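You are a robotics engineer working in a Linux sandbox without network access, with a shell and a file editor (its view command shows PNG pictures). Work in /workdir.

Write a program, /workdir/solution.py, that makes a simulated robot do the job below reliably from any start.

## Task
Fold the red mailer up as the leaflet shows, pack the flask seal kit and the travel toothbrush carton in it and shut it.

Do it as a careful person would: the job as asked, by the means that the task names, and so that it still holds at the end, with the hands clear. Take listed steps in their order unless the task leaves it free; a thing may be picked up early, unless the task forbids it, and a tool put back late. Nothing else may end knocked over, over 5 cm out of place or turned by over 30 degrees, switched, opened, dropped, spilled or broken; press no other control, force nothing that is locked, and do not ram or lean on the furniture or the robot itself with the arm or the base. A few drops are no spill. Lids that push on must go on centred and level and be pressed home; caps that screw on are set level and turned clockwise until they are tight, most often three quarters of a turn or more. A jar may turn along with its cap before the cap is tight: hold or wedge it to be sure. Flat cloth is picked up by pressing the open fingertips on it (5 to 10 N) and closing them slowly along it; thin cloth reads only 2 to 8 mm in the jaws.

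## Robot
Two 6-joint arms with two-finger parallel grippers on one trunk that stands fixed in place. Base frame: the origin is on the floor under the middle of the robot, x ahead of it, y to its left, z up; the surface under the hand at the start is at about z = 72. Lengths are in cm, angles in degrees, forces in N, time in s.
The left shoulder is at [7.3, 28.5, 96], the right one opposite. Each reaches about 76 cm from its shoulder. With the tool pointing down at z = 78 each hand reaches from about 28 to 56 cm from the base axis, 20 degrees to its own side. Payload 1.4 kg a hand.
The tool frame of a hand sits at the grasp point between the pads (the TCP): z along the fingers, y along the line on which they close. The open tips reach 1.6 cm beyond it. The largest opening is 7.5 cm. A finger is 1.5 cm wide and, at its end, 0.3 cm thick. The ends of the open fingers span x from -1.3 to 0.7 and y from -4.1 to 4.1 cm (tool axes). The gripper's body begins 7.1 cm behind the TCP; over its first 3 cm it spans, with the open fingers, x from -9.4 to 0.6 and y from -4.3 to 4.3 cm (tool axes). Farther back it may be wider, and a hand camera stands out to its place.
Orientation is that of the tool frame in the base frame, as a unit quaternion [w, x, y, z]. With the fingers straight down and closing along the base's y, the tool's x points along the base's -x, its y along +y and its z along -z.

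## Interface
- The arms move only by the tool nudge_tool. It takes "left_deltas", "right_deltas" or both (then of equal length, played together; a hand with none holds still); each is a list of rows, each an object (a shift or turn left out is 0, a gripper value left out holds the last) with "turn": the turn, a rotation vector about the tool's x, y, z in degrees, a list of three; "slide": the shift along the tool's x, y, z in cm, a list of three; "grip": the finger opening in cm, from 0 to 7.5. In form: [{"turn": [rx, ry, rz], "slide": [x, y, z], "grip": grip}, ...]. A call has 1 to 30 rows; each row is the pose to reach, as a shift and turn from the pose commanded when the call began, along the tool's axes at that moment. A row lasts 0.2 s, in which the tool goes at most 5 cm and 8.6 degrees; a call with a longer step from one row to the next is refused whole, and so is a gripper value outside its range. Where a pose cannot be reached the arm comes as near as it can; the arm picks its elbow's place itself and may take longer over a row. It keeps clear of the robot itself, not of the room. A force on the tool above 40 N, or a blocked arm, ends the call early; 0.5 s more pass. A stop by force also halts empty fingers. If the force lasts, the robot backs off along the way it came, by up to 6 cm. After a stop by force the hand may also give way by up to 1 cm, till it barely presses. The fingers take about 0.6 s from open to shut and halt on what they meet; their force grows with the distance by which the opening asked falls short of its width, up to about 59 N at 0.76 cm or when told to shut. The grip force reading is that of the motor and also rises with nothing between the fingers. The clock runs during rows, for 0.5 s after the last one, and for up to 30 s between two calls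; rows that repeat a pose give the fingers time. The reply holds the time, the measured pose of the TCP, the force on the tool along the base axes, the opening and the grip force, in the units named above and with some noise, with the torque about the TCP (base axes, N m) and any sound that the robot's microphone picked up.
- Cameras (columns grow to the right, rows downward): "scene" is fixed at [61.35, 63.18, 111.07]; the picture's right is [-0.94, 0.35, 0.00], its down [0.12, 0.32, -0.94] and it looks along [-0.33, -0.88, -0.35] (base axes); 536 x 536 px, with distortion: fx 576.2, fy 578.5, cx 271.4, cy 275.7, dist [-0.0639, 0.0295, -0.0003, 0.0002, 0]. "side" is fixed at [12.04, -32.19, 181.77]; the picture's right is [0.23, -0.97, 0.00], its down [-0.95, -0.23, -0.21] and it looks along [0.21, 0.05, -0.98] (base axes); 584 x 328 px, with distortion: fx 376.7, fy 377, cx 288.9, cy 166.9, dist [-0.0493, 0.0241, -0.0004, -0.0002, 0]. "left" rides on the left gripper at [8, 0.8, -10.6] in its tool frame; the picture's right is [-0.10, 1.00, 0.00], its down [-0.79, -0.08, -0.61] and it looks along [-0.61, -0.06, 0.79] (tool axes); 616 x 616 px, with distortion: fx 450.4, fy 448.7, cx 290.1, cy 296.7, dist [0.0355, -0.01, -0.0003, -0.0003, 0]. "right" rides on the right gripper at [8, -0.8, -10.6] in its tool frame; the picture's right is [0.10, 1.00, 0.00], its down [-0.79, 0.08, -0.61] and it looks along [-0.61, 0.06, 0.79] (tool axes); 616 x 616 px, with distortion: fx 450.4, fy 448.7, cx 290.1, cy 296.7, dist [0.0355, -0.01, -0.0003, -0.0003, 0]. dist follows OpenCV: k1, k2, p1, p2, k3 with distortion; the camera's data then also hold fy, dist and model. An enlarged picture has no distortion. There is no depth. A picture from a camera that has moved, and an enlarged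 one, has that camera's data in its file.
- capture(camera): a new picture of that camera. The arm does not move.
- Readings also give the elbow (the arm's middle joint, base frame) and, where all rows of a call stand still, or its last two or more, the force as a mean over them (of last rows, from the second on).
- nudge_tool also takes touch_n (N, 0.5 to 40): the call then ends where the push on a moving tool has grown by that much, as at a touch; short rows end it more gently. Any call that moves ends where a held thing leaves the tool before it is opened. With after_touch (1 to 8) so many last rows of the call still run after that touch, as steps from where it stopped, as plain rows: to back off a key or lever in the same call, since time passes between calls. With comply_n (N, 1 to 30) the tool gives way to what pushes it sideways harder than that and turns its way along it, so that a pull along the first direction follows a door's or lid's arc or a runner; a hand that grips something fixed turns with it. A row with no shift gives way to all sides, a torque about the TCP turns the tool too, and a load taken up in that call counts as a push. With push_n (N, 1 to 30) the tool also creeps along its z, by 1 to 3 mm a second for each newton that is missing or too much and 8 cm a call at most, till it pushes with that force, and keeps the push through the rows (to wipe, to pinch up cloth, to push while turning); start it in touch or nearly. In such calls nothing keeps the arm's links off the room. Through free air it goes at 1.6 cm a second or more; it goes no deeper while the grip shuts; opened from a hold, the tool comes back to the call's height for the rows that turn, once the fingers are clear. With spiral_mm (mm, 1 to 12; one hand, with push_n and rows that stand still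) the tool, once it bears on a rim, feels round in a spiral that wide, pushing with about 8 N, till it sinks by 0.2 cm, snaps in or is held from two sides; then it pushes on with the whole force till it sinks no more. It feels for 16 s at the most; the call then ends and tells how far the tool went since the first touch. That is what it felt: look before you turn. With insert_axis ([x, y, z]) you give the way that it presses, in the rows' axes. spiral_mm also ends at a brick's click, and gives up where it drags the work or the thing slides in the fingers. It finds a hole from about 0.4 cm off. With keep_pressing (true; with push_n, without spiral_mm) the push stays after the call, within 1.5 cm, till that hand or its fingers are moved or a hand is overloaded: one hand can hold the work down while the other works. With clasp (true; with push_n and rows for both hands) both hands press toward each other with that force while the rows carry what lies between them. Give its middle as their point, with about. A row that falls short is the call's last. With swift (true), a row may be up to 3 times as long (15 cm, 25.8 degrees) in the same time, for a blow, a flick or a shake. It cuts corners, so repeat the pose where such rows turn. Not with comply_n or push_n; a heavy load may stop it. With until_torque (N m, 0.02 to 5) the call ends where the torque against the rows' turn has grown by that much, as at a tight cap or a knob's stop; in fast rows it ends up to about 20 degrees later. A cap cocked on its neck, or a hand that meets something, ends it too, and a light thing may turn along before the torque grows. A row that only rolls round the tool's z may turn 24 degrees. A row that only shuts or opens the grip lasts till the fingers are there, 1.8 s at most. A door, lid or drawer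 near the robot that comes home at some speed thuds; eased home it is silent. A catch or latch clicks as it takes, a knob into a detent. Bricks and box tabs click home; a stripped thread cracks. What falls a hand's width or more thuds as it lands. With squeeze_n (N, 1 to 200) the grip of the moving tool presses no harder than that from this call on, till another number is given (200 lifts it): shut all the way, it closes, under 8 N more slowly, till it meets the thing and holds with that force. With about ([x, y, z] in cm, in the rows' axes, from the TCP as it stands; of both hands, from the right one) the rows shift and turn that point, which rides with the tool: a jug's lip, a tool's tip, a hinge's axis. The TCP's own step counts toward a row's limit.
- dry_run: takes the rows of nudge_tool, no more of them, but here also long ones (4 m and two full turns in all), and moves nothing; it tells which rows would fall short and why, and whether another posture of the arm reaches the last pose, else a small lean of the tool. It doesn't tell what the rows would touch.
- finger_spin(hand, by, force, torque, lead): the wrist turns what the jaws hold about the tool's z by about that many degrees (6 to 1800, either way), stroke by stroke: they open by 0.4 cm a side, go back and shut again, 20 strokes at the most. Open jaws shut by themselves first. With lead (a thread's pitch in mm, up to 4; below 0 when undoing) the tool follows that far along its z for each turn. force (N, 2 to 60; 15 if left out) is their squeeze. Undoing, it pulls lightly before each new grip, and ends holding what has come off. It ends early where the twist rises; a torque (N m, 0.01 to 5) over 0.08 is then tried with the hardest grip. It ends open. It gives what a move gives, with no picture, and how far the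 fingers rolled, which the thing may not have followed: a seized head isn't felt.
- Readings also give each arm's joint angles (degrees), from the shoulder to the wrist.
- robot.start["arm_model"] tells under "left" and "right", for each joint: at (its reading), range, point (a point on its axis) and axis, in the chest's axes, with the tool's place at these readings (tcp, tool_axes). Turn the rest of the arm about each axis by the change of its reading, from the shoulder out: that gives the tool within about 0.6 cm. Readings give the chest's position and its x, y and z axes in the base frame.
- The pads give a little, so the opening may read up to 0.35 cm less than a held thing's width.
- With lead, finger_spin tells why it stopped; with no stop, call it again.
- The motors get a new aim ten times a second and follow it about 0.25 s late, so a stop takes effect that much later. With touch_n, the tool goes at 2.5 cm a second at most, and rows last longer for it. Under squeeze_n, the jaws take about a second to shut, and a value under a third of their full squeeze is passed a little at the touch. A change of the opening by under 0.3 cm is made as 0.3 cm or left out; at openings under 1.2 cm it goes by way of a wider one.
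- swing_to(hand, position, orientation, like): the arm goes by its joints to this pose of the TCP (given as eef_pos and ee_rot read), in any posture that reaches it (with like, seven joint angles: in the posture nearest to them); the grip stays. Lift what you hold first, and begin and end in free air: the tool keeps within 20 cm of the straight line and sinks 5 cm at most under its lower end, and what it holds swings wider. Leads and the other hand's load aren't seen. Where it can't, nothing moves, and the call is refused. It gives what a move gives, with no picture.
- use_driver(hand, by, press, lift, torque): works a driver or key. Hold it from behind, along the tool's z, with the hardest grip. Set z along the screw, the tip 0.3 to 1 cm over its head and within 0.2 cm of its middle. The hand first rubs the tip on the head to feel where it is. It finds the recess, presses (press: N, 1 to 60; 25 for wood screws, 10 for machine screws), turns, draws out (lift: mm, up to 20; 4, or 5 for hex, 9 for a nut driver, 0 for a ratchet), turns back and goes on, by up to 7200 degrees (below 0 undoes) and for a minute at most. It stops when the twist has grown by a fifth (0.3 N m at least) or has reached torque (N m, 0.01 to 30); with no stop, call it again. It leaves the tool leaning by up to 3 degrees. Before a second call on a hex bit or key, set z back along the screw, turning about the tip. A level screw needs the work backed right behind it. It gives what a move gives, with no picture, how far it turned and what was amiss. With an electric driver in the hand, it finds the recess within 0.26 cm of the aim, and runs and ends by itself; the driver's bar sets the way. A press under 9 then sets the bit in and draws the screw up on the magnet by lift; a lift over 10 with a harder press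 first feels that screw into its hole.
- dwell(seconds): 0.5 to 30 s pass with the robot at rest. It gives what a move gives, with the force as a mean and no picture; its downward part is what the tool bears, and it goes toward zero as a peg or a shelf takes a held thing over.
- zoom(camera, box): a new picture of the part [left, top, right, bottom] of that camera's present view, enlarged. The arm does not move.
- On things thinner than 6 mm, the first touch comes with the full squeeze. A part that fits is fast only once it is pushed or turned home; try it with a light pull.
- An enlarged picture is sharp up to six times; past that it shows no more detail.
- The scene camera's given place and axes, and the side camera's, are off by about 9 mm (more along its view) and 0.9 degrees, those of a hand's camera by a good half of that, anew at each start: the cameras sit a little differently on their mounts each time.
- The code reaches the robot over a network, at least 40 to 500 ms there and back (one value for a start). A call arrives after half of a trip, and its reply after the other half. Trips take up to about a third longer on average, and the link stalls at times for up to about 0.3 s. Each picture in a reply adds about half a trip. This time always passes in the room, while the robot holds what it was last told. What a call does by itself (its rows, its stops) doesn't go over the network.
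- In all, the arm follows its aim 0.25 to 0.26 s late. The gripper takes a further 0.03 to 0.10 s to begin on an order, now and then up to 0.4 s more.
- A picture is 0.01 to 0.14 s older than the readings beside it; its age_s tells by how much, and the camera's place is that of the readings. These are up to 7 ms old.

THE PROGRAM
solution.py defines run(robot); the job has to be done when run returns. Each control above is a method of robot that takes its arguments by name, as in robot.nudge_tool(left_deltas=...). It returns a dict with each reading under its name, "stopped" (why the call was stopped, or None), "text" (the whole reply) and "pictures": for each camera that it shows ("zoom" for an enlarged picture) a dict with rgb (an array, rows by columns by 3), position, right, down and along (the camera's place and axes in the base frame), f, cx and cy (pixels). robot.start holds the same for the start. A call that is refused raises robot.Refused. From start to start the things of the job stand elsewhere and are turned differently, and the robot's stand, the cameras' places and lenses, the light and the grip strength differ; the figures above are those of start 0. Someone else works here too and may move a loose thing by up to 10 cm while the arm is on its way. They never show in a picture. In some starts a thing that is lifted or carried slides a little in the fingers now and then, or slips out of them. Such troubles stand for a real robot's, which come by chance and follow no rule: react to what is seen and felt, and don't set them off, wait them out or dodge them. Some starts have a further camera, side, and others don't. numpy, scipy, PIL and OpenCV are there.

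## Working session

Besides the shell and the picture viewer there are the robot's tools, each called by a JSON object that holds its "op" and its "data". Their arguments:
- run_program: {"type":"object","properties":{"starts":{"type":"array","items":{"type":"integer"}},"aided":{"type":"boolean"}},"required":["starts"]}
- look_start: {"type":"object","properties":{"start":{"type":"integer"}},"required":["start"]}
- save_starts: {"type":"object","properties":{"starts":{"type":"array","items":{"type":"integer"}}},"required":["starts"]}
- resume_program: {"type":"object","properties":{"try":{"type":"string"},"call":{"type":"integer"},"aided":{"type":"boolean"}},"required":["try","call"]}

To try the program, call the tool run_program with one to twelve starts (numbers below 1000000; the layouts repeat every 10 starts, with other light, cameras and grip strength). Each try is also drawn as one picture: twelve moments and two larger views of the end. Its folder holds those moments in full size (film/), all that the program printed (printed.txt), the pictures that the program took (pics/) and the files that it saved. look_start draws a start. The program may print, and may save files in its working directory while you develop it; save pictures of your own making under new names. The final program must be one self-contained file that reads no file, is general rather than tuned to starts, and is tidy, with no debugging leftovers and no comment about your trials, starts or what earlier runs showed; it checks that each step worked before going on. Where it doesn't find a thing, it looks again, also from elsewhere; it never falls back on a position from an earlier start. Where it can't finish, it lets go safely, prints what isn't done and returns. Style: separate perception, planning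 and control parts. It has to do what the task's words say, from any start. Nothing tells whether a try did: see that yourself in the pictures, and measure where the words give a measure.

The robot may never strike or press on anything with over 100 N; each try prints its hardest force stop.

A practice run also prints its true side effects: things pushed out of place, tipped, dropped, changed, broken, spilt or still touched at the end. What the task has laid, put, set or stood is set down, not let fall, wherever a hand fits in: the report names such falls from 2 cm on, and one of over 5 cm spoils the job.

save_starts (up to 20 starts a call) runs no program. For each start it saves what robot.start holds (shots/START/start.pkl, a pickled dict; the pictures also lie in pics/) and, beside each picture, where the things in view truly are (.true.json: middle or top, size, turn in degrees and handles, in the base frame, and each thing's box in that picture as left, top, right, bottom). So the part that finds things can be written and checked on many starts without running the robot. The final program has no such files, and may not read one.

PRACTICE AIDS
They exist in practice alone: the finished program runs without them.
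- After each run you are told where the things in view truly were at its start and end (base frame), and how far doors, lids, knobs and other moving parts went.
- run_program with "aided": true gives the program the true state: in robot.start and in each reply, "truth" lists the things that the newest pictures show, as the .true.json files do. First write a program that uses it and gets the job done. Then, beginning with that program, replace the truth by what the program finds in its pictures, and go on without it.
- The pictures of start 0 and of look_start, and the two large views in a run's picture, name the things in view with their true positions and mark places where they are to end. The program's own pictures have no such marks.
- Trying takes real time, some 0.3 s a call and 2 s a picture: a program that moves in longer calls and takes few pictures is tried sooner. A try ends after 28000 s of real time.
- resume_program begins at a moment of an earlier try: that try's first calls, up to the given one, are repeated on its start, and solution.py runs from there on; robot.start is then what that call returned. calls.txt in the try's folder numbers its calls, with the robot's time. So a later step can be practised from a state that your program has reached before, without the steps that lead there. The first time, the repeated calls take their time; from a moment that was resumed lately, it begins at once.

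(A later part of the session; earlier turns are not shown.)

```bash
cd /workdir; cat src/c_box.py src/d_see.py
```

```text
# ===========================================================================
# The mailer: u runs to its right, v to its back, w up; origin under the base's middle
# ===========================================================================

CARD = 0.26


def _mirror(points):
    return [(-u, v) for u, v in reversed(points)]


def _panels():
    """name: (parent, point on the crease, crease axis, outline on the flat blank); the base can tip on its rear crease."""
    notch = [(1.08 * math.cos(a), -11.45 + 1.08 * math.sin(a)) for a in np.linspace(math.pi, 0, 7)]
    corner = [(6.07 + 2.2 * math.cos(a), 25.0 + 2.2 * math.sin(a)) for a in np.linspace(0, math.pi / 2, 5)]
    panels = {
        'base': (None, (0, 5.15), (-1, 0), [(-9.84, -5.15), (9.84, -5.15), (9.84, 5.15), (-9.84, 5.15)]),
        'front': ('base', (0, -5.15), (-1, 0),
                  [(-9.55, -11.45)] + notch + [(9.55, -11.45), (9.55, -5.15), (-9.55, -5.15)]),
        'back': ('base', (0, 5.15), (1, 0), [(-9.55, 5.15), (9.55, 5.15), (9.55, 11.5), (-9.55, 11.5)]),
        'lid': ('back', (0, 11.5), (1, 0), [(-8.75, 11.5), (8.75, 11.5), (8.75, 21.35), (-8.75, 21.35)]),
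        'flap': ('lid', (0, 21.3), (1, 0), [(-8.27, 21.3), (8.27, 21.3)] + corner + _mirror(corner)),
    }
    ear = [(9.5, 5.5), (13.8, 5.5), (14.25, 5.95), (14.25, 9.66), (11.8, 11.11), (9.5, 11.28)]
    sided = {
        'front_ear': ('front', 9.5, [(u, -v) for u, v in reversed(ear)]),
        'back_ear': ('back', 9.5, ear),
        'outer': ('base', 9.84, [(9.84, -5.31), (16.17, -5.31), (16.17, 5.31), (9.84, 5.31)]),
        'top': ('outer', 16.13, [(16.13, -4.88), (16.8, -4.86), (16.8, 4.86), (16.13, 4.88)]),
        'inner': ('top', 16.8, [(16.8, -4.86), (22.97, -4.56), (22.97, 4.56), (16.8, 4.86)]),
        'wing': ('lid', 8.69, [(8.69, 11.8), (9.63, 11.9), (10.47, 12.23), (11.36, 12.79), (12.45, 13.79),
                               (13.24, 14.72), (14.12, 16.05), (14.12, 18.85), (8.69, 20.9)]),
    }
    for side, s in (('R', 1), ('L', -1)):
        for name, (parent, u, outline) in sided.items():
            parent = parent + side if parent in sided else parent
            panels[name + side] = (parent, (s * u, 0), (0, -s), outline if s > 0 else _mirror(outline))
    return panels


PANELS = _panels()
OUTLINE = np.array([(u, v, 0) for panel in PANELS.values() for u, v in panel[3]])


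def _carried(crease):
    """The panels that move with a crease."""
    return [crease] + [name for child in PANELS if PANELS[child][0] == crease for name in _carried(child)]


CARRIED = {name: _carried(name) for name in PANELS}


def panel_frames(angles):
    """Each panel's map from the flat blank into the box's frame."""
    frames = {}
    for name, (parent, point, axis, _) in PANELS.items():
        frames[name] = frames.get(parent, np.eye(4)) @ turn_about((*point, CARD / 2), (*axis, 0), angles[name])
    return frames


def _hull(outline):
    """Outward edge normals and offsets of an outline's convex hull."""
    corners = cv2.convexHull(np.array(outline, np.float32))[:, 0].astype(float)
    normals = unit((np.roll(corners, -1, 0) - corners)[:, ::-1] * (1, -1))
    normals *= np.sign(((corners - corners.mean(0)) * normals).sum(1))[:, None]
    return normals, (normals * corners).sum(1)


HULLS = {name: _hull(panel[3]) for name, panel in PANELS.items()}


class Mailer:
    """Where the mailer lies and how far each crease is bent."""

    def __init__(self, x, y, yaw, angles=None):
        self.x, self.y, self.yaw = float(x), float(y), float(wrap(yaw))
        self.angles = dict(dict.fromkeys(PANELS, 0.0), **(angles or {}))
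        self.pose = on_table(x, y, yaw)

    def bent(self, **angles):
        return Mailer(self.x, self.y, self.yaw, dict(self.angles, **angles))

    def at(self, x, y, yaw):
        return Mailer(x, y, yaw, self.angles)

    def frames(self):
        return {name: self.pose @ F for name, F in panel_frames(self.angles).items()}

    def gaps(self, points):
        """Distance of the points from each panel."""
        result = {}
        for name, F in self.frames().items():
            P = apply(inv(F), points)
            normals, offsets = HULLS[name]
            beside = np.maximum((P[..., :2] @ normals.T - offsets).max(-1), 0)
            result[name] = np.hypot(beside, np.maximum(np.abs(P[..., 2] - CARD / 2) - CARD / 2, 0))
        return result


Article = namedtuple('Article', 'name hue size')
Item = namedtuple('Item', 'pose size')
KIT = Article('flask seal kit', 'green', (7.5, 5.2, 1.8))
CARTON = Article('travel toothbrush carton', 'purple', (12.5, 3.2, 1.8))


# ===========================================================================
# Perception
# ===========================================================================

def sample(image, pixels):
    """Values of an image at pixels of any shape; zero outside it."""
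    flat = np.asarray(pixels, np.float32).reshape(-1, 2)
    padded = np.concatenate([flat, np.zeros((-len(flat) % 1024 + 1024, 2), np.float32)]).reshape(-1, 1024, 2)
    values = cv2.remap(np.asarray(image, np.float32), padded, None, cv2.INTER_LINEAR)
    return values.ravel()[:len(flat)].reshape(np.shape(pixels)[:-1])


def grown(mask, radius):
    return cv2.distanceTransform(np.uint8(~mask), cv2.DIST_L2, 5) <= max(radius, 1)


def closed(mask, radius):
    return ~grown(~grown(mask, radius), radius)


def opened(mask, radius):
    return ~closed(~mask, radius)


class Picture:
    """A picture, sorted by colour; `pose` maps its camera's axes (right, down, along) into the base frame."""

    def __init__(self, data, arms, camera):
        self.pose = self.given = camera_pose(data)
        self.arm = next((arm for arm in arms if arm.name == camera), None)
        if self.arm:
            self.q = self.arm.kin.solve(self.pose @ inv(self.arm.mount))
            self.locate()
        self.f = np.array([data['f'], data.get('fy', data['f'])], float)
        self.c = np.array([data['cx'], data['cy']], float)
        self.dist = np.zeros(5) if data.get('dist') is None else np.asarray(data['dist'], float)
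        self.shape = data['rgb'].shape[:2]
        self.hidden = self._behind(arms)
        self._sort(cv2.GaussianBlur(data['rgb'].astype(np.float32), (0, 0), 0.9))

    def locate(self):
        """Place a hand's camera by what is known of its arm."""
        self.pose = self.given = self.arm.camera(self.arm.errors.true_pose(self.q))

    def _behind(self, arms):
        """Where the robot's own arms stand in the way."""
        mask = np.zeros(self.shape, np.uint8)
        for arm in arms:
            centres = arm.balls(arm.pose, arm.opening)
            margin = 0.3 if arm is self.arm else 1.5
            for pixel, depth, radius in zip(self.project(centres), self.depth(centres), BALL_RADII):
                if depth > radius + 2 and np.abs(pixel - self.c).max() < 1.1 * self.f[0]:
                    size = (radius + margin) * self.f[0] / depth
                    cv2.circle(mask, tuple(pixel.astype(int).tolist()), int(size), 1, -1)
        return mask > 0

    def _sort(self, rgb):
        level = rgb.min(2)
        plain = (level > 0.62 * rgb.max(2)) & ~self.hidden
        bright = plain & (level >= np.percentile(level[plain], 50)) if plain.any() else ~plain
        r, g, b = np.moveaxis(rgb / np.maximum(np.median(rgb[bright], 0), 60), 2, 0)
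        least, most = np.minimum(np.minimum(r, g), b), np.maximum(np.maximum(r, g), b)
        if self.arm:
            black = opened((most < 0.5) & (most < 1.22 * least + 0.03), 4)
            self.hidden |= grown(black & grown(self.hidden, 60), 5)
        self.redness, self.paleness = r - 0.55 * (g + b), (g + b + 0.05) / (2 * r + 0.1)
        self.red = (r > 1.65 * np.maximum(g, b) + 0.02) & ~self.hidden
        self.solid_red = opened(self.red, 1)
        self.light = (least > 0.5) & (least > 0.65 * most) & ~self.hidden
        self.hues = {'green': (g > 1.2 * r + 0.02) & (b < 1.25 * g) & (b > 1.1 * r) & (g < 0.65) & ~self.hidden,
                     'purple': (b > 1.5 * g + 0.03) & (r > 1.15 * g) & (b > 1.15 * r) & ~self.hidden}

    def depth(self, points):
        return (points - self.pose[:3, 3]) @ self.pose[:3, 2]

    def scale(self, point):
        """Pixels to the centimetre at a point."""
        return self.f[0] / max(np.linalg.norm(point - self.pose[:3, 3]), 10.0)

    def project(self, points):
        Q = (points - self.pose[:3, 3]) @ self.pose[:3, :3]
        x, y = np.moveaxis(Q[..., :2] / np.maximum(Q[..., 2:], 0.5), -1, 0)
        k1, k2, p1, p2, k3 = self.dist
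        r2 = np.minimum(x * x + y * y, 1.5)
        radial = 1 + r2 * (k1 + r2 * (k2 + r2 * k3))
        return np.stack([x * radial + 2 * p1 * x * y + p2 * (r2 + 2 * x * x),
                         y * radial + 2 * p2 * x * y + p1 * (r2 + 2 * y * y)], -1) * self.f + self.c

    def on_level(self, pixels, z):
        """Where the rays through the pixels meet a level plane."""
        K = np.array([[self.f[0], 0, self.c[0]], [0, self.f[1], self.c[1]], [0, 0, 1]])
        xy = cv2.undistortPoints(np.asarray(pixels, float).reshape(-1, 1, 2), K, self.dist).reshape(-1, 2)
        rays = np.column_stack([xy, np.ones(len(xy))]) @ self.pose[:3, :3].T
        return self.pose[:3, 3] + rays * (z - self.pose[2, 3]) / np.minimum(rays[:, 2:], -1e-3)

    def paint(self, polygons):
        mask = np.zeros(self.shape, np.uint8)
        for points in polygons:
            cv2.fillPoly(mask, [np.clip(16 * self.project(points), -1e5, 1e5).astype(np.int32)], 1, shift=4)
        return mask > 0


def best_overlap(points, views, middle, reach, steps):
    """The [x, y, yaw] near `middle` at which a thing's points fall on the most evidence, and their mean evidence.

    `views` pairs pictures with images that are positive where the thing shows and negative where it does not.
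    """
    xs, ys, yaws = [m + s * np.arange(-math.ceil(r / s), math.ceil(r / s) + 1) for m, r, s in zip(middle, reach, steps)]
    places = np.array([(x, y, TABLE_Z) for x in xs for y in ys])
    scores = np.array([sum(sample(evidence, picture.project(points @ rot(UP, yaw).T + places[:, None])).mean(1)
                           for picture, evidence in views) for yaw in yaws])
    turn, place = np.unravel_index(scores.argmax(), scores.shape)
    return (*places[place, :2], yaws[turn]), scores.max()


def _rim(name, step=0.4):
    """Points all round a panel, the outward direction at each, and whether the card ends there."""
    outline, points, outward = np.array(PANELS[name][3]), [], []
    for a, b in zip(outline, np.roll(outline, -1, 0)):
        count = max(1, int(np.linalg.norm(b - a) / step))
        points += [(*(a + (i + 0.5) / count * (b - a)), 0) for i in range(count)]
        outward += [np.cross(unit((*(b - a), 0)), UP) * np.sign(cv2.contourArea(np.float32(outline), True))] * count
    cut = [all(cv2.pointPolygonTest(np.float32(panel[3]), tuple((p + 0.1 * n)[:2]), False) < 0
               for panel in PANELS.values()) for p, n in zip(points, outward)]
    return np.array(points), np.array(outward), np.array(cut)


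def _speckle(outline, step=2.0):
    """Points spread evenly over an outline's inside."""
    grid = itertools.product(np.arange(-23, 24, step), np.arange(-10.6, 28, step))
    inside = [(u, v, CARD) for u, v in grid if cv2.pointPolygonTest(np.float32(outline), (u, v), False) > 0]
    return np.reshape(inside, (-1, 3))


RIMS = {name: _rim(name) for name in PANELS}
RIM_PANELS = np.concatenate([[name] * len(RIMS[name][0]) for name in PANELS])
RIM_IS_CUT = np.concatenate([RIMS[name][2] for name in PANELS])
SPECKLES = {name: _speckle(panel[3]) for name, panel in PANELS.items()}


def facing(box, picture):
    """Each panel's frame, moved to that face of the card which the camera sees."""
    eye = picture.pose[:3, 3]
    return {name: shifted(F, CARD * F[:3, 2] * ((eye - F[:3, 3]) @ F[:3, 2] > CARD / 2))
            for name, F in box.frames().items()}


def silhouette(box, picture):
    return picture.paint([apply(F, np.insert(PANELS[name][3], 2, 0, 1)) for name, F in facing(box, picture).items()])


def search_mailer(box, pictures, reach, steps):
    """The mailer, bent as it is, at the place within reach where it covers the most red."""
    points = np.concatenate([apply(F, SPECKLES[name]) for name, F in panel_frames(box.angles).items()])
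    views = [(p, cv2.blur(p.red - 1.0 * p.light, (5, 5))) for p in pictures]
    place, score = best_overlap(points, views, (box.x, box.y, box.yaw), reach, steps)
    return box.at(*place), score


def misfit(box, picture):
    """The areas (cm2) where the mailer should show and does not, and where red shows close beside it."""
    model, scale = silhouette(box, picture), picture.scale(box.pose[:3, 3])
    _, labels = cv2.connectedComponents(np.uint8(picture.solid_red))
    stray = np.isin(labels, labels[model & (labels > 0)]) & ~model & grown(model, 3 * scale)
    return [opened(wrong, 0.3 * scale).sum() / scale ** 2 for wrong in (model & picture.light, stray)]


def in_view(box, points, eye):
    """Which points of the card no other panel covers."""
    seen = np.ones(len(points), bool)
    for name, F in box.frames().items():
        P, E = apply(inv(F), points) - CARD / 2 * UP, apply(inv(F), eye) - CARD / 2 * UP
        through = P + (P[:, 2] / (P[:, 2] - E[2] + 1e-9))[:, None] * (E - P)
        normals, offsets = HULLS[name]
        seen &= ~((P[:, 2] * np.sign(E[2]) < -0.05) & ((through[:, :2] @ normals.T - offsets).max(1) < 0.2))
    return seen


Edges = namedtuple('Edges', 'points panels distances slopes')


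def _probe(picture, frames, lift):
    """The panels' rims, their outward directions, their pixels, and the normals to them in the picture."""
    points = np.concatenate([apply(F, RIMS[name][0] + lift * UP) for name, F in frames.items()])
    outward = np.concatenate([RIMS[name][1] @ F[:3, :3].T for name, F in frames.items()])
    along = np.concatenate([np.cross(RIMS[name][1], UP) @ F[:3, :3].T for name, F in frames.items()])
    pixels = picture.project(points)
    return points, outward, pixels, unit(picture.project(points + 0.05 * along) - pixels + 1e-9)[:, ::-1] * (1, -1)


def _nearest_peaks(picture, points, pixels, normals, keep, reach, response):
    """Search across the kept points for the nearest peak of a response; NaN where there is none."""
    around = pixels[:, None] + np.array([-4, 0, 4])[:, None] * normals[:, None]
    keep = keep & (picture.depth(points) > 8) & (sample(~picture.hidden, around) > 0.99).all(1)
    points, pixels, normals = points[keep], pixels[keep], normals[keep]
    offsets = np.arange(-reach - 1, reach + 2)

    def read(image, across, along=0):
        return sample(image, pixels[:, None] + (offsets + across)[:, None] * normals[:, None]
                      + along * normals[:, None, ::-1] * (1, -1))

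    strength, valid = response(read)
    before, peak, after = strength[:, :-2], strength[:, 1:-1], strength[:, 2:]
    good = (peak >= before) & (peak > after) & valid[:, 1:-1]
    places = offsets[1:-1] + 0.5 * (before - after) / np.minimum(before - 2 * peak + after, -1e-9)
    nearest = np.where(good, np.abs(places), np.inf).argmin(1)
    distances = np.where(good, places, np.nan)[np.arange(len(points)), nearest]
    slopes = [((picture.project(points + 0.01 * e) - pixels) * normals).sum(1) / 0.01 for e in np.eye(3)]
    return Edges(points, RIM_PANELS[keep], distances, np.transpose(slopes))


def match_edges(box, picture, reach):
    """Points of the mailer's edges, how many pixels from each the edge shows, and how that changes as they move.

    Against the room an edge shows where red ends; against the mailer itself, as the pale line of its cut face.
    """
    def red_ends(read):
        drop = read(picture.redness, -1) - read(picture.redness, 1)
        return drop, ((drop > 0.035) & (read(picture.red, -3) > 0.5) & (read(picture.red, 3) < 0.5)
                      & (read(picture.hidden, 3) < 0.01))

    def pale_line(read):
        middle, left, right = (np.mean([read(picture.paleness, across, along) for along in (-3, -1, 1, 3)], 0)
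                               for across in (0, -4, 4))
        return middle, (middle > np.maximum(left, right) + 0.05) & (np.maximum(left, right) < 0.66)

    model, scale, eye = silhouette(box, picture), picture.scale(box.pose[:3, 3]), picture.pose[:3, 3]
    points, _, pixels, normals = _probe(picture, facing(box, picture), 0)
    beside = np.array([2.0, 0.45 * scale + 2])[:, None, None]
    ahead, behind = (sample(model, pixels + s * beside * normals) > 0.5 for s in (1, -1))
    normals[ahead[0]] *= -1
    bounding = ahead[0] & ~behind.any(0) | behind[0] & ~ahead.any(0)
    outer = _nearest_peaks(picture, points, pixels, normals, bounding, reach, red_ends)
    points, outward, pixels, normals = _probe(picture, box.frames(), CARD / 2)
    showing = (RIM_IS_CUT & ahead.all(0) & behind.all(0) & ((unit(eye - points) * outward).sum(1) > 0.45)
               & (points[:, 2] > TABLE_Z + 1) & in_view(box, points, eye))
    inner = _nearest_peaks(picture, points, pixels, normals, showing, reach, pale_line)
    return Edges(*map(np.concatenate, zip(outer, inner)))


Verdict = namedtuple('Verdict', 'cost share sound')


def judge(box, pictures):
    """How badly the mailer explains the pictures, the share of its edges that show, and if that will do."""
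    bare, stray = np.sum([misfit(box, picture) for picture in pictures], 0)
    matched = np.concatenate([np.abs(match_edges(box, picture, 3).distances) < 2.5 for picture in pictures])
    share = matched.sum() / (len(matched) + 10)
    return Verdict(bare + stray + 0.1 * (~matched).sum() - 0.2 * matched.sum(), share, bare < 6 and share > 0.62)


def fit_mailer(expected, pictures, spreads, shake=(0.06, 0.12), reaches=(24, 16, 10, 6, 4, 3)):
    """Fit the mailer's edges to the pictures.

    `spreads` tells how far its place, its yaw and its creases may be from what is expected, `shake` the same of
    the cameras, which are moved too. Returns the mailer and the covariance of the unknowns, the cameras' last.
    """
    creases = [name for name in spreads if name in PANELS]
    own = 3 + len(creases)
    prior = np.diag(1 / np.square([spreads['place']] * 2 + [spreads['yaw']] + [spreads[name] for name in creases]
                                  + list(np.repeat(shake, 3)) * len(pictures)))
    x, box = np.zeros(len(prior)), expected
    for picture in pictures:
        picture.pose = picture.given
    for reach in reaches:
        frames, rows, distances = box.frames(), [], []
        for i, picture in enumerate(pictures):
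            edges = match_edges(box, picture, reach)
            points, panels, d, slopes = (column[np.isfinite(edges.distances)] for column in edges)
            J = np.zeros((len(d), len(x)))
            J[:, :2], J[:, 2] = slopes[:, :2], np.radians(np.cross(points - box.pose[:3, 3], slopes)[:, 2])
            for j, name in enumerate(creases):
                _, point, axis, _ = PANELS[name]
                levers = np.cross(points - apply(frames[name], (*point, CARD / 2)), slopes)
                J[:, 3 + j] = np.radians(levers @ frames[name][:3, :2] @ axis) * np.isin(panels, CARRIED[name])
            J[:, own + 6 * i:own + 6 * i + 6] = -np.hstack(
                [slopes, np.radians(np.cross(points - picture.pose[:3, 3], slopes))])
            rows.append(J)
            distances.append(d)
        J, distances, step = np.concatenate(rows), np.concatenate(distances), np.zeros(len(x))
        for _ in range(6):
            weights = 0.25 / (max(0.7, reach / 6) ** 2 + (distances - J @ step) ** 2)
            H = J.T @ (J * weights[:, None]) + prior
            step = np.linalg.solve(H, J.T @ (weights * distances) - prior @ x)
        x += step
        box = expected.at(expected.x + x[0], expected.y + x[1], expected.yaw + x[2]).bent(
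            **{name: expected.angles[name] + change for name, change in zip(creases, x[3:])})
        for picture, change in zip(pictures, x[own:].reshape(-1, 6)):
            picture.pose = pose(from_rotvec(change[3:]) @ picture.given[:3, :3], picture.given[:3, 3] + change[:3])
    return box, np.linalg.inv(H)


def variants(box, name):
    """The ways in which a crease may have been left; the three creases of a side wall curl together."""
    if not name.startswith('inner'):
        return [box.bent(**{name: angle}) for angle in range(-18, 121, 6)]
    states = [(90, 180)] + list(itertools.product(range(6, 67, 12), range(0, 121, 30)))
    return [box.bent(**{'outer' + name[-1]: angle, 'top' + name[-1]: curl / 2, name: curl / 2}) for angle, curl in states]


def track_mailer(expected, pictures, doubts):
    """The mailer in the pictures, and the verdict on it; `doubts` are the spreads of creases that may be far off."""
    spreads = dict({name: 2.5 if abs(a) > 12 else 1.0 for name, a in expected.angles.items()}, place=1.5, yaw=4.0)
    spreads.update(dict({'base': 0.3}, **doubts))

    def better(best, start):
        box, _ = fit_mailer(start, pictures, spreads, reaches=(24, 16, 10, 6, 4, 3) if best is None else (10, 6, 4, 3))
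        verdict = judge(box, pictures)
        return (box, verdict) if best is None or verdict.cost < best[1].cost - 1.5 else best

    best = better(None, expected)
    if not best[1].sound:
        best = better(best, search_mailer(expected, pictures, (12, 12, 30), (1.0, 1.0, 4))[0])
    for name in [name for name in doubts if name in PANELS and doubts[name] > 7] * 2:
        box = best[0]
        other = min(variants(box, name), key=lambda other: judge(other, pictures).cost)
        if max(abs(other.angles[crease] - box.angles[crease]) for crease in PANELS) > 5:
            best = better(best, other)
    return best


def search_item(article, picture, level=TABLE_Z):
    """The places in a picture where the article may be lying at that level, each with its fit (up to 1)."""
    length, width, height = article.size
    left, found = opened(picture.hues[article.hue], 1), []
    while left.any() and len(found) < 3:
        _, labels, stats, centroids = cv2.connectedComponentsWithStats(np.uint8(left))
        label = 1 + stats[1:, cv2.CC_STAT_AREA].argmax()
        scale = picture.scale(picture.on_level(centroids[label], level + height)[0])
        patch = left & grown(labels == label, 0.5 * length * scale)
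        left = left & ~patch
        spot = picture.on_level(np.argwhere(patch).mean(0)[::-1], level + height)[0]
        if patch.sum() < 2 * scale ** 2 or not (15 < spot[0] < 75 and abs(spot[1]) < 70):
            found.append((0.0, None))
            continue
        ground = picture.light | picture.red
        body = closed(~ground & ~picture.hidden, 0.5 * scale) & grown(patch, 2.2 * scale)
        views = [(picture, cv2.blur(body - 1.0 * (ground & ~body), (3, 3)))]
        options = []
        for size, doubt in (((length, width, height), 0.0), ((length, height, width), 0.06)):
            points = size * np.array(list(itertools.product(np.linspace(-0.49, 0.49, 21),
                                                            np.linspace(-0.48, 0.48, 11), (0, 1))))
            points += (level - TABLE_Z) * UP
            place, _ = best_overlap(points[::3], views, (*spot[:2], 0), (4, 4, 90), (0.7, 0.7, 12))
            place, score = best_overlap(points, views, place, (0.75, 0.75, 8), (0.15, 0.15, 2))
            item = Item(pose(rot(UP, place[2]), (*place[:2], level + size[2] / 2)), np.array(size))
            covered = (picture.paint([outline_of(item, picture)]) & body).sum() / max(body.sum(), 1)
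            options.append((min(score, covered) - doubt, item))
        found.append(max(options, key=lambda option: option[0]))
    return [(score, item) for score, item in found if score > 0.25]


def outline_of(item, picture):
    """Those corners of an item that bound it in a picture."""
    corners = apply(item.pose, np.array(list(itertools.product((-0.5, 0.5), repeat=3))) * item.size)
    return corners[cv2.convexHull(np.float32(picture.project(corners)), returnPoints=False).ravel()]


Sighting = namedtuple('Sighting', 'arm q camera weight')


def sight_blank(picture, box, rough):
    """Where a hand's camera stood, in the frame of the flat blank that it shows; None if that is not clear."""
    picture.locate()
    if rough:
        box, _ = search_mailer(box, [picture], (10, 10, 12), (1.25, 1.25, 4))
    box, covariance = fit_mailer(box, [picture], {'place': 1e-3, 'yaw': 1e-3}, (2.0, 4.0),
                                 (40, 30) * rough + (22, 16, 10, 6, 4, 3, 3))
    covariance = covariance[3:, 3:]
    if np.diag(covariance)[:3].max() > 0.4 ** 2 or judge(box, [picture]).share < 0.85:
        return None
    turn = np.kron(np.eye(2), box.pose[:3, :3])
    covariance = turn.T @ covariance @ turn + np.diag(np.repeat([0.04, 0.08], 3) ** 2)
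    return Sighting(picture.arm, picture.q, inv(box.pose) @ picture.pose, np.linalg.inv(np.linalg.cholesky(covariance)))


def calibrate(arms, sightings, box):
    """The errors of each arm and the blank's place that explain the sightings, and how badly each is explained."""
    count = len(Errors.SPREAD)

    def unpack(x):
        return ({arm: Errors(arm.kin, x[3 + count * i:3 + count * (i + 1)]) for i, arm in enumerate(arms)},
                box.at(*(x[:3] + (box.x, box.y, box.yaw))))

    def misses(x):
        errors, blank = unpack(x)
        result = []
        for arm in arms:
            own = [s for s in sightings if s.arm is arm]
            if own:
                C = inv(blank.pose) @ errors[arm].true_pose(np.array([s.q for s in own])) @ arm.mount @ errors[arm].mount
                seen = np.array([s.camera for s in own])
                d = np.hstack([C[:, :3, 3] - seen[:, :3, 3], rotvec(C[:, :3, :3] @ inv(seen)[:, :3, :3])])
                result += [s.weight @ row for s, row in zip(own, d)]
        return np.array(result)

    spread = np.r_[20, 20, 40, np.tile(Errors.SPREAD, len(arms))]
    x = least_squares(lambda x: np.r_[misses(x).ravel(), x / spread], np.zeros(len(spread)), x_scale=spread,
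                      loss='soft_l1', f_scale=2.5, max_nfev=40).x
    return (*unpack(x), np.sqrt(np.mean(misses(x) ** 2, 1)))
```

```bash
cd /workdir; cat src/f_rig.py src/g_moves.py
```

```text
# ===========================================================================
# Control
# ===========================================================================

class Rig:
    """Plays true poses on the two soft arms."""

    ROW_TIME = 0.2

    def __init__(self, robot, room):
        self.robot, self.room = robot, room
        self.left, self.right = Arm('left', robot.start), Arm('right', robot.start)
        self.arms = (self.left, self.right)
        self.adrift = set(self.arms)
        self.clicks = 0

    def other(self, arm):
        return self.left if arm is self.right else self.right

    def on_side(self, side):
        return self.right if side > 0 else self.left

    def call(self, control, **arguments):
        try:
            reply = getattr(self.robot, control)(**arguments)
        except self.robot.Refused as refusal:
            raise Trouble('%s was refused: %s' % (control, refusal))
        if 'left_eef_pos' in reply:
            for arm in self.arms:
                arm.read(reply)
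        self.clicks += 'click' in str(reply.get('heard'))
        return reply

    def wait(self, seconds):
        self.call('dwell', seconds=seconds)

    def picture(self, camera):
        return Picture(self.call('capture', camera=camera)['pictures'][camera], self.arms, camera)

    def _rows(self, paths, speed, turn):
        """The steps of each arm, cut into rows that the arms play together."""
        rows = {arm: [Step(arm.aim, None, arm.push)] for arm in paths}
        for steps in zip(*paths.values()):
            legs, count = {}, 1
            for arm, step in zip(paths, steps):
                last = rows[arm][-1]
                step = step if isinstance(step, Step) else Step(step)
                step = step._replace(push=last.push if step.push is None else np.asarray(step.push, float))
                distance, angle = gap(last.pose, step.pose)
                count = max(count, distance / speed / self.ROW_TIME, angle / turn / self.ROW_TIME,
                            np.linalg.norm(step.push - last.push) / 2.5)
                legs[arm] = last, step
            count = math.ceil(count - 1e-6)
            for arm, (last, step) in legs.items():
                rows[arm] += [Step(blend(last.pose, step.pose, s, arm.point), step.grip,
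                                   last.push + s * (step.push - last.push)) for s in np.arange(1, count + 1) / count]
        return {arm: steps[1:] for arm, steps in rows.items()}

    def _send(self, rows, options):
        """One call; returns the reply. Any stop makes the robot forget what both arms were told."""
        arguments, orders = dict(options), {}
        for arm, steps in rows.items():
            deltas = arguments[arm.name + '_deltas'] = []
            for step in steps:
                orders[arm] = step, arm.order(step.pose, step.push)
                D = inv(arm.sent) @ orders[arm][1]
                deltas.append({'slide': D[:3, 3].tolist(), 'turn': rotvec(D[:3, :3]).tolist()})
                if step.grip is not None:
                    deltas[-1]['grip'] = arm.grip = float(np.clip(step.grip, 0, FULL_OPEN))
        reply = self.call('nudge_tool', **arguments)
        for arm, (step, order) in orders.items():
            arm.sent, arm.aim, arm.push = order, step.pose, step.push
        return reply['stopped'] or ('out of reach' if 'out of reach' in reply['text'] else None)

    def play(self, paths, speed=12.0, turn=30.0, hold=0, slips=2, **options):
        """Lead one or both arms through their steps; card may slip in the fingers, any other stop is trouble."""
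        rows = {arm: steps + steps[-1:] * hold for arm, steps in self._rows(paths, speed, turn).items()}
        for first in range(0, len(rows[next(iter(rows))]), 30):
            stop = self._send({arm: steps[first:first + 30] for arm, steps in rows.items()}, options)
            if not stop:
                continue
            waiting = {arm: [Step(arm.aim, None, arm.push)] for arm in self.arms if arm not in rows}
            for arm in self.arms:
                arm.forget_aim()
                self.adrift.add(arm)
            row = re.search(r'row (\d+).*left the tool', stop)
            if not (row and slips):
                raise Trouble('the move ended early: %s' % stop)
            if waiting:
                self.play(waiting, slips=0)
            rest = {arm: steps[first + int(row.group(1)) - 1:] for arm, steps in rows.items()}
            return self.play(rest, speed, turn, 1, slips - 1, **options)

    def move(self, arm, *steps, **options):
        self.play({arm: steps}, **options)

    def relax(self, arm):
        """Stop pushing. This has to come before the fingers open, or the hand would fly on."""
        self.move(arm, Step(arm.aim, None, (0, 0, 0)), hold=2)

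    def pinch(self, arm, squeeze):
        """Shut the fingers with that force, until they have come to rest."""
        self.move(arm, Step(arm.aim, 0.0), hold=4, squeeze_n=squeeze)
        for _ in range(6):
            before = arm.opening
            self.wait(0.5)
            if before - arm.opening < 0.05:
                break

    def release(self, arm, opening):
        self.relax(arm)
        self.move(arm, Step(arm.aim, opening), hold=2, squeeze_n=200)

    def settle(self, arm, T, tolerance=0.1, tries=3):
        """Bring the working point to its place in T; returns how far the aim had to lead it."""
        lead = np.zeros(3)
        self.move(arm, T, hold=1)
        for _ in range(tries):
            miss = apply(T, arm.point) - apply(arm.pose, arm.point)
            if np.linalg.norm(miss) < tolerance:
                break
            lead += 0.8 * miss
            self.move(arm, shifted(T, lead), hold=1)
        return lead

    def track(self, arm, steps, lead=(0, 0, 0), limit=2.5, tolerance=0.3, **options):
        """Go through the steps one by one, leading the aim by what the working point has been falling short."""
        lead = np.array(lead, float)
        for step in steps:
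            for _ in range(3):
                self.move(arm, step._replace(pose=shifted(step.pose, lead)), hold=1, **options)
                miss = apply(step.pose, arm.point) - apply(arm.pose, arm.point)
                lead += 0.7 * miss
                lead *= limit / max(limit, np.linalg.norm(lead))
                if np.linalg.norm(miss) < tolerance:
                    break
        return lead

    def _anchor(self, arm):
        """Tell the arm an absolute pose, so that what it was last told is known again."""
        order = arm.order(arm.aim, arm.push)
        x, y, z, w = Rotation.from_matrix(order[:3, :3]).as_quat()
        self.call('swing_to', hand=arm.name, position=order[:3, 3].tolist(), orientation=[w, x, y, z],
                  like=np.insert(arm.q, 2, 0).tolist())
        arm.sent = order
        self.adrift.discard(arm)

    def go(self, arm, goal, grip=None, speed=18.0, hold=0):
        """Take the hand to a pose through free air; the fingers shut at the outset, and open once there is room."""
        if arm.margin(goal) < 0:
            raise Trouble('a pose is out of the %s arm\'s reach' % arm.name)
        way = plan_transit(self.room, arm, self.other(arm), goal, arm.opening)
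        grips = [grip] * len(way)
        if grip is not None and grip > arm.opening + 0.3:
            tight = np.flatnonzero(self.room.clearance(arm, np.array([arm.aim] + way), grip)[:-1] < 1)
            wait = tight[-1] + 1 if len(tight) else 0
            way, grips, hold = way + [goal], ([None] * wait + grips + [grip])[:len(way) + 1], max(hold, 2)
        self.move(arm, *[Step(T, g, (0, 0, 0)) for T, g in zip(way, grips)], speed=speed, turn=36.0, hold=hold)
        if arm in self.adrift:
            self._anchor(arm)

    def park(self, arm):
        """Take a hand out of the other's way."""
        goal = placed(hand(0, 0, 180), TIP, (32, arm.side * 34, 90))
        if gap(arm.aim, goal)[0] > 1:
            self.go(arm, goal)


GAZE = np.array([-0.36, 0.0, 0.933])


def gazing(arm, R, target, distance):
    """Poses with axes R from which the camera has the target in the clear part of its picture, above the fingers."""
    return placed(R, arm.mount[:3, 3] + distance * GAZE, target)


def plan_view(room, arm, other, target, distance, source):
    """An easy pose from which the hand's camera sees the target, from about the direction `source`."""
    R = np.array([hand(x, y, camera) for x in range(-60, 31, 15) for y in range(-60, 61, 15)
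                  for camera in range(0, 360, 30)])
    T = np.concatenate([gazing(arm, R, target, distance * k) for k in (1.0, 0.85)])
    off = np.degrees(np.arccos(np.clip(-(T[:, :3, :3] @ GAZE) @ unit(source), -1, 1)))
    travel = np.abs(arm.kin.solve(T) - arm.q) @ JOINT_REACH
    cost = off + 0.04 * travel + 2 * np.maximum(18 - arm.margin(T), 0) + np.repeat((0, 8), len(R))
    best = np.argsort(cost)[:150]
    usable = (arm.margin(T[best]) > 6) & (room.clearance(arm, T[best], FULL_OPEN, other) > 3)
    if not usable.any():
        raise Trouble('the %s hand finds no place to look from' % arm.name)
    return T[best[usable][0]]


def plan_sightings(room, arm, other, count, seed):
    """Poses that show the flat blank to the hand's camera, and that between them tell the most about the arm."""
    rng, box = np.random.default_rng(seed), room.mailer
    rim = np.concatenate([RIMS[name][0] for name in PANELS])[::4]
    rim = apply(box.pose, rim[(np.abs(rim[:, 0]) > 10.5) | (np.abs(rim[:, 1] - 5.3) > 16.5)])
    T = np.array([gazing(arm, hand(rng.uniform(-50, 15), arm.side * rng.uniform(-15, 58), rng.uniform(0, 360)),
                         apply(box.pose, (rng.uniform(-12, 12), rng.uniform(-8, 18), 0)), rng.uniform(23, 36))
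                  for _ in range(1500)])
    seen = apply(inv(arm.camera(T)), rim)
    across, down = np.moveaxis(seen[..., :2] / np.maximum(seen[..., 2:], 1), -1, 0)
    clear = (np.abs(across) < 0.55) & (down > -0.58) & (down < np.where(np.abs(across) < 0.2, 0.3, -0.15))
    T = T[(clear.mean(1) > 0.25) & (arm.margin(T) > 10)]
    T = T[room.clearance(arm, T, FULL_OPEN, other) > 5.5]
    if len(T) < count:
        raise Trouble('the %s hand cannot get a view of the blank' % arm.name)

    q = arm.kin.solve(T)
    cameras = [e.true_pose(q) @ arm.mount @ e.mount
               for e in (Errors(arm.kin, v) for v in np.vstack([0 * Errors.SPREAD, 0.1 * np.diag(Errors.SPREAD)]))]
    J = np.stack([np.hstack([(C - cameras[0])[:, :3, 3] / 0.006, rotvec((C @ inv(cameras[0]))[:, :3, :3]) / 0.012])
                  for C in cameras[1:]], -1)
    gains, known, chosen = J.swapaxes(1, 2) @ J, np.eye(J.shape[-1]), []
    for _ in range(count):
        worth = np.linalg.slogdet(known + gains)[1]
        worth[chosen] = 0
        chosen.append(int(worth.argmax()))
        known += gains[chosen[-1]]
    tour, last = [], arm.q
    while chosen:
        tour.append(min(chosen, key=lambda i: np.abs(q[i] - last) @ JOINT_REACH))
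        chosen.remove(tour[-1])
        last = q[tour[-1]]
    return T[tour]


class Flank:
    """The mailer's frame for work on its right (+1) or left (-1) side: u runs outward on that side."""

    def __init__(self, box, side):
        self.pose, self.side = box.pose, side
        self.letter = 'R' if side > 0 else 'L'
        self.side_wall = [name + self.letter for name in ('outer', 'top', 'inner')]

    def vector(self, u, v, w):
        return self.pose[:3, :3] @ (self.side * u, v, w)

    def point(self, u, v, w):
        return self.pose[:3, 3] + self.vector(u, v, w)

    def axes(self, lean_u, lean_v, camera):
        return self.pose[:3, :3] @ hand(self.side * lean_u, lean_v, 90 + self.side * (camera - 90))

    def tip(self, posture, place, point=TIP):
        return placed(self.axes(*posture), point, self.point(*place))

    def rest(self, posture, place, opening=0.0, point=TIP):
        return resting(self.axes(*posture), opening, point, self.point(*place))


def pad_point(R, opening, outward):
    """The end of the pad of the finger that lies toward `outward`."""
    return TIP + (0, np.sign(R[:, 1] @ outward) * opening / 2, 0)


def easy_axes(arm, point):
    """Fingers down, the camera toward the arm's shoulder, and the wrist leant that way as far as the reach needs."""
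    back = arm.kin.point[0, :2] - point[:2]
    lean = np.interp(np.linalg.norm(back), (45, 64), (0, 32)) * unit(back)
    return hand(*lean, bearing(*back))


Nook = namedtuple('Nook', 'place outward')


def _nook_pairs():
    """Inner corners of the blank's outline that face each other, so that two fingertips can hold it between them."""
    pairs = []
    for s in (1, -1):
        front = Nook(np.array([-14.85 * s, -5.9, 0]), unit((-s, -1, 0)))
        back = Nook(np.array([14.85 * s, 5.9, 0]), unit((s, 1, 0)))
        flap = Nook(np.array([8.9 * s, 21.45, 0]), unit((s, 0.75, 0)))
        notch = Nook(np.array([0, -11.05, 0]), unit((0, -1, 0)))
        for pair in ((front, back), (front, flap), (notch, flap)):
            pairs += [pair, pair[::-1]]
    return pairs


NOOK_PAIRS = _nook_pairs()


def plan_drag(room, arms, goal):
    """Two fingertips in nooks of the flat blank take it toward the goal, as far as they can in one stroke.

    Returns the blank's poses and, for each arm, its nook and its poses.
    """
    box = room.mailer
    shift, turn = np.subtract(goal[:2], (box.x, box.y)), wrap(goal[2] - box.yaw)
    count = int(max(np.linalg.norm(shift) / 1.5, abs(turn) / 4)) + 2
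    way = [box.at(*((box.x, box.y) + min(1.0, 1.8 * s) * shift), box.yaw + s * turn)
           for s in np.linspace(0, 1, count)]
    options = []
    for nooks in NOOK_PAIRS:
        strokes, ease = {}, np.full(count, 25.0)
        for arm, nook in zip(arms, nooks):
            points = np.array([apply(b.pose, nook.place) for b in way])
            poses = np.array([resting(easy_axes(arm, p), 0.0, TIP, p) for p in points])
            strokes[arm] = nook, poses
            ease = np.minimum(ease, np.where(points[:, 0] > room.table_x + 1, arm.margin(poses), 0))
        ease = np.minimum(ease, 1.5 * arms_gap(*[arm.balls(strokes[arm][1], 0.0) for arm in arms]))
        reached = count if ease.min() > 8 else int((ease > 8).argmin())
        if reached > 1:
            options.append((reached, ease[:reached].min(),
                            {arm: (nook, poses[:reached]) for arm, (nook, poses) in strokes.items()}))
    if not options:
        raise Trouble('the blank lies where the two hands cannot take hold of it')
    reached, _, strokes = max(options, key=lambda option: option[:2])
    return way[:reached], strokes


def item_grasps(item):
    """Tool poses, in the item's frame, that take it across its width."""
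    return [resting(hand(lean, tilt, camera), item.size[1], TIP, (0, 0, 0.35 - item.size[2] / 2))
            for camera in (0, 180) for lean in (0, -15, 15, -30, 30) for tilt in (0, -8, 8)]


def is_aside(item, box):
    """Whether an item lies clear of all the folding."""
    ends = apply(item.pose, np.outer((-0.5, 0.5), item.size * (1, 0, 0)))
    return (np.abs(ends[:, 1]).min() - item.size[1] / 2 > 38
            and np.linalg.norm(ends[:, :2] - (box.x, box.y), axis=1).min() - item.size[1] / 2 > 28)


def parking_places(room, item):
    """Free places for an item at its end of the table; `room` is without that item."""
    side = 1 if item.pose[1, 3] > room.mailer.y else -1
    places = [Item(shifted(on_table(x, side * y, yaw), item.size[2] / 2 * UP), item.size)
              for y in (42, 45, 49) for x in (42, 49, 36) for yaw in (0, 180)]
    return [place.pose for place in places
            if is_aside(place, room.mailer) and place.pose[0, 3] - item.size[0] / 2 > room.table_x
            and all(gap(place.pose, other.pose)[0] > 12 for other in room.items.values())]


def plan_carry(room, arms, start, grasps, goals, opening):
    """The arm, grasp and goal with which a thing is moved most easily; `room` is without that thing."""
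    options = []
    for arm in arms:
        for grasp in grasps:
            T = np.array([start] + list(goals)) @ grasp
            ease = np.minimum(arm.margin(T), arm.margin(shifted(T, 5 * UP))).clip(max=25)
            ease = np.minimum(ease, 30 * room.clearance(arm, T, opening, skip=['table']))
            upright = 0.1 * np.degrees(np.arccos(-grasp[2, 2]))
            options += [(min(ease[0], e) - upright - 0.3 * i, arm, grasp, goals[i]) for i, e in enumerate(ease[1:])]
    return max(options, key=lambda option: option[0])


class Crease:
    """A point on a crease that lies on the table, and the way in which its panel sticks out from there."""

    def __init__(self, flank, place, out, camera, tilt=0.0):
        self.origin, self.out = flank.point(*place, CARD / 2), flank.vector(*out, 0)
        self.along = flank.vector(abs(out[1]), abs(out[0]), 0)
        self._axes = lambda lean: flank.axes(*(lean * np.array(out) + tilt * np.abs(out[::-1])), camera)

    def radial(self, angle):
        return cosd(angle) * self.out + sind(angle) * UP

    def point(self, angle, radius, behind=0.0):
        return self.origin + radius * self.radial(angle) - behind * self.radial(angle + 90)

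    def polar(self, point):
        d = point - self.origin
        return bearing(d @ self.out, d[2]), np.hypot(d @ self.out, d[2])

    def tip(self, lean, out, up):
        return placed(self._axes(lean), TIP, self.origin + out * self.out + (up - CARD / 2) * UP)

    def rest(self, lean, out, up, opening=0.0):
        """Like tip, but `up` is the height of the lowest fingertip and `out` that of the outer finger's pad."""
        R = self._axes(lean)
        return resting(R, opening, self.pad(opening), self.origin + out * self.out + (up - CARD / 2) * UP)

    def pad(self, opening):
        return TIP + (0, np.sign(self._axes(0)[:, 1] @ self.out) * opening / 2, 0)

    def behind(self, lean, angle, radius, offset=0.5):
        """The shut fingers' tip against the outside of the panel."""
        return placed(self._axes(lean), TIP, self.point(angle, radius, offset))


def against(box, panel, spot, R, opening=0.0, point=TIP):
    """The pose with axes R that has `point` over a spot of a panel and that finger just touching its outside."""
    F = box.frames()[panel]
    T = placed(R, point, apply(F, (*spot, 0)))
    P, radii = apply(inv(F) @ T, finger_centres(opening)), BALL_RADII[:FINGERS]
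    normals, offsets = HULLS[panel]
    beside = np.maximum((P[:, :2] @ normals.T - offsets).max(1), 0)
    over = (beside < radii) & (finger_centres(opening)[:, 1] * point[1] >= 0)
    return shifted(T, -(P[over, 2] + np.sqrt(radii[over] ** 2 - beside[over] ** 2)).max() * F[:3, 2])


def pushing(box, panel, spot, R, force=0.0, off=0.0, opening=0.0, point=TIP):
    """The step in which a fingertip pushes on the outside of a panel, or stands `off` from it."""
    normal = box.frames()[panel][:3, 2]
    return Step(shifted(against(box, panel, spot, R, opening, point), -off * normal), opening, force * normal)


def between(x, table):
    """The row of a table {x: values} at x."""
    return [np.interp(x, list(table), column) for column in np.transpose(list(table.values()))]


def face_grasp(box, panel, spot, lean, camera):
    """The pose, in the mailer's frame, that takes a panel by its faces from beyond its far edge."""
    F = panel_frames(box.angles)[panel]
    R = F[:3, :3] @ rot((1, 0, 0), -90 * np.sign(spot[1])) @ hand(lean, 0, camera)
    return placed(R, TIP, apply(F, (*spot, CARD / 2)))


def wall_grasp(box, u, lean, camera):
    return face_grasp(box, 'front', (u, -8.85), lean, camera)


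def astride(box, R, opening, u):
    """The pose with axes R that has one fingertip on the lid and the other on the tuck flap."""
    frames, across = box.frames(), box.pose[:3, 0]
    tips = finger_centres(opening)[BALL_DEPTH[:FINGERS] > 1] @ R.T
    ahead = (tips - tips.mean(0)) @ R[:, 1] * (R[:, 1] @ box.pose[:3, 1]) < 0
    faces = [(frames['flap'], tips[ahead]), (frames['lid'], tips[~ahead])]
    offsets = [F[:3, 2] @ F[:3, 3] - (finger @ F[:3, 2]).max() - 0.17 for F, finger in faces]
    offsets.append(u + across @ (box.pose[:3, 3] - R @ TIP))
    return pose(R, np.linalg.solve([F[:3, 2] for F, _ in faces] + [across], offsets))


def plan_turn(room, arms, goal):
    """One hand on the front wall takes the mailer toward the goal, as far as it can.

    Returns the arm, its grasp in the mailer's frame, and the mailer's poses.
    """
    box, end = room.mailer, on_table(*goal)
    count = int(max(gap(box.pose, end)[0] / 2.5, gap(box.pose, end)[1] / 8)) + 2
    poses = np.array([blend(box.pose, end, s) for s in np.linspace(0, 1, count)])
    options = []
    for arm, u, lean, camera in itertools.product(arms, (-6, -3.5, 3.5, 6), (-30, -15, 0, 15, 30), (0, 180)):
        grasp = wall_grasp(box, u, lean, camera)
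        ease = arm.margin(poses @ grasp).clip(max=25)
        if ease[:2].min() < 6:
            continue
        centres = arm.balls(poses @ grasp, 3.0)
        own = box.gaps(apply(box.pose @ inv(poses), centres))
        gaps = [g for name, g in own.items() if not name.startswith('front')]
        gaps += [g for name, g in room.gaps(centres).items() if name not in own]
        ease = np.minimum(ease, 12 * (np.min(gaps, 0) - BALL_RADII).min(-1))
        reached = count if ease.min() > 6 else int((ease > 6).argmin())
        if reached > 1:
            options.append((reached, ease[:reached].min() - 0.1 * abs(lean) - 0.3 * abs(u), arm, grasp))
    if not options:
        raise Trouble('the mailer stands where no hand can take hold of it')
    reached, _, arm, grasp = max(options, key=lambda option: option[:2])
    return arm, grasp, poses[:reached]
```

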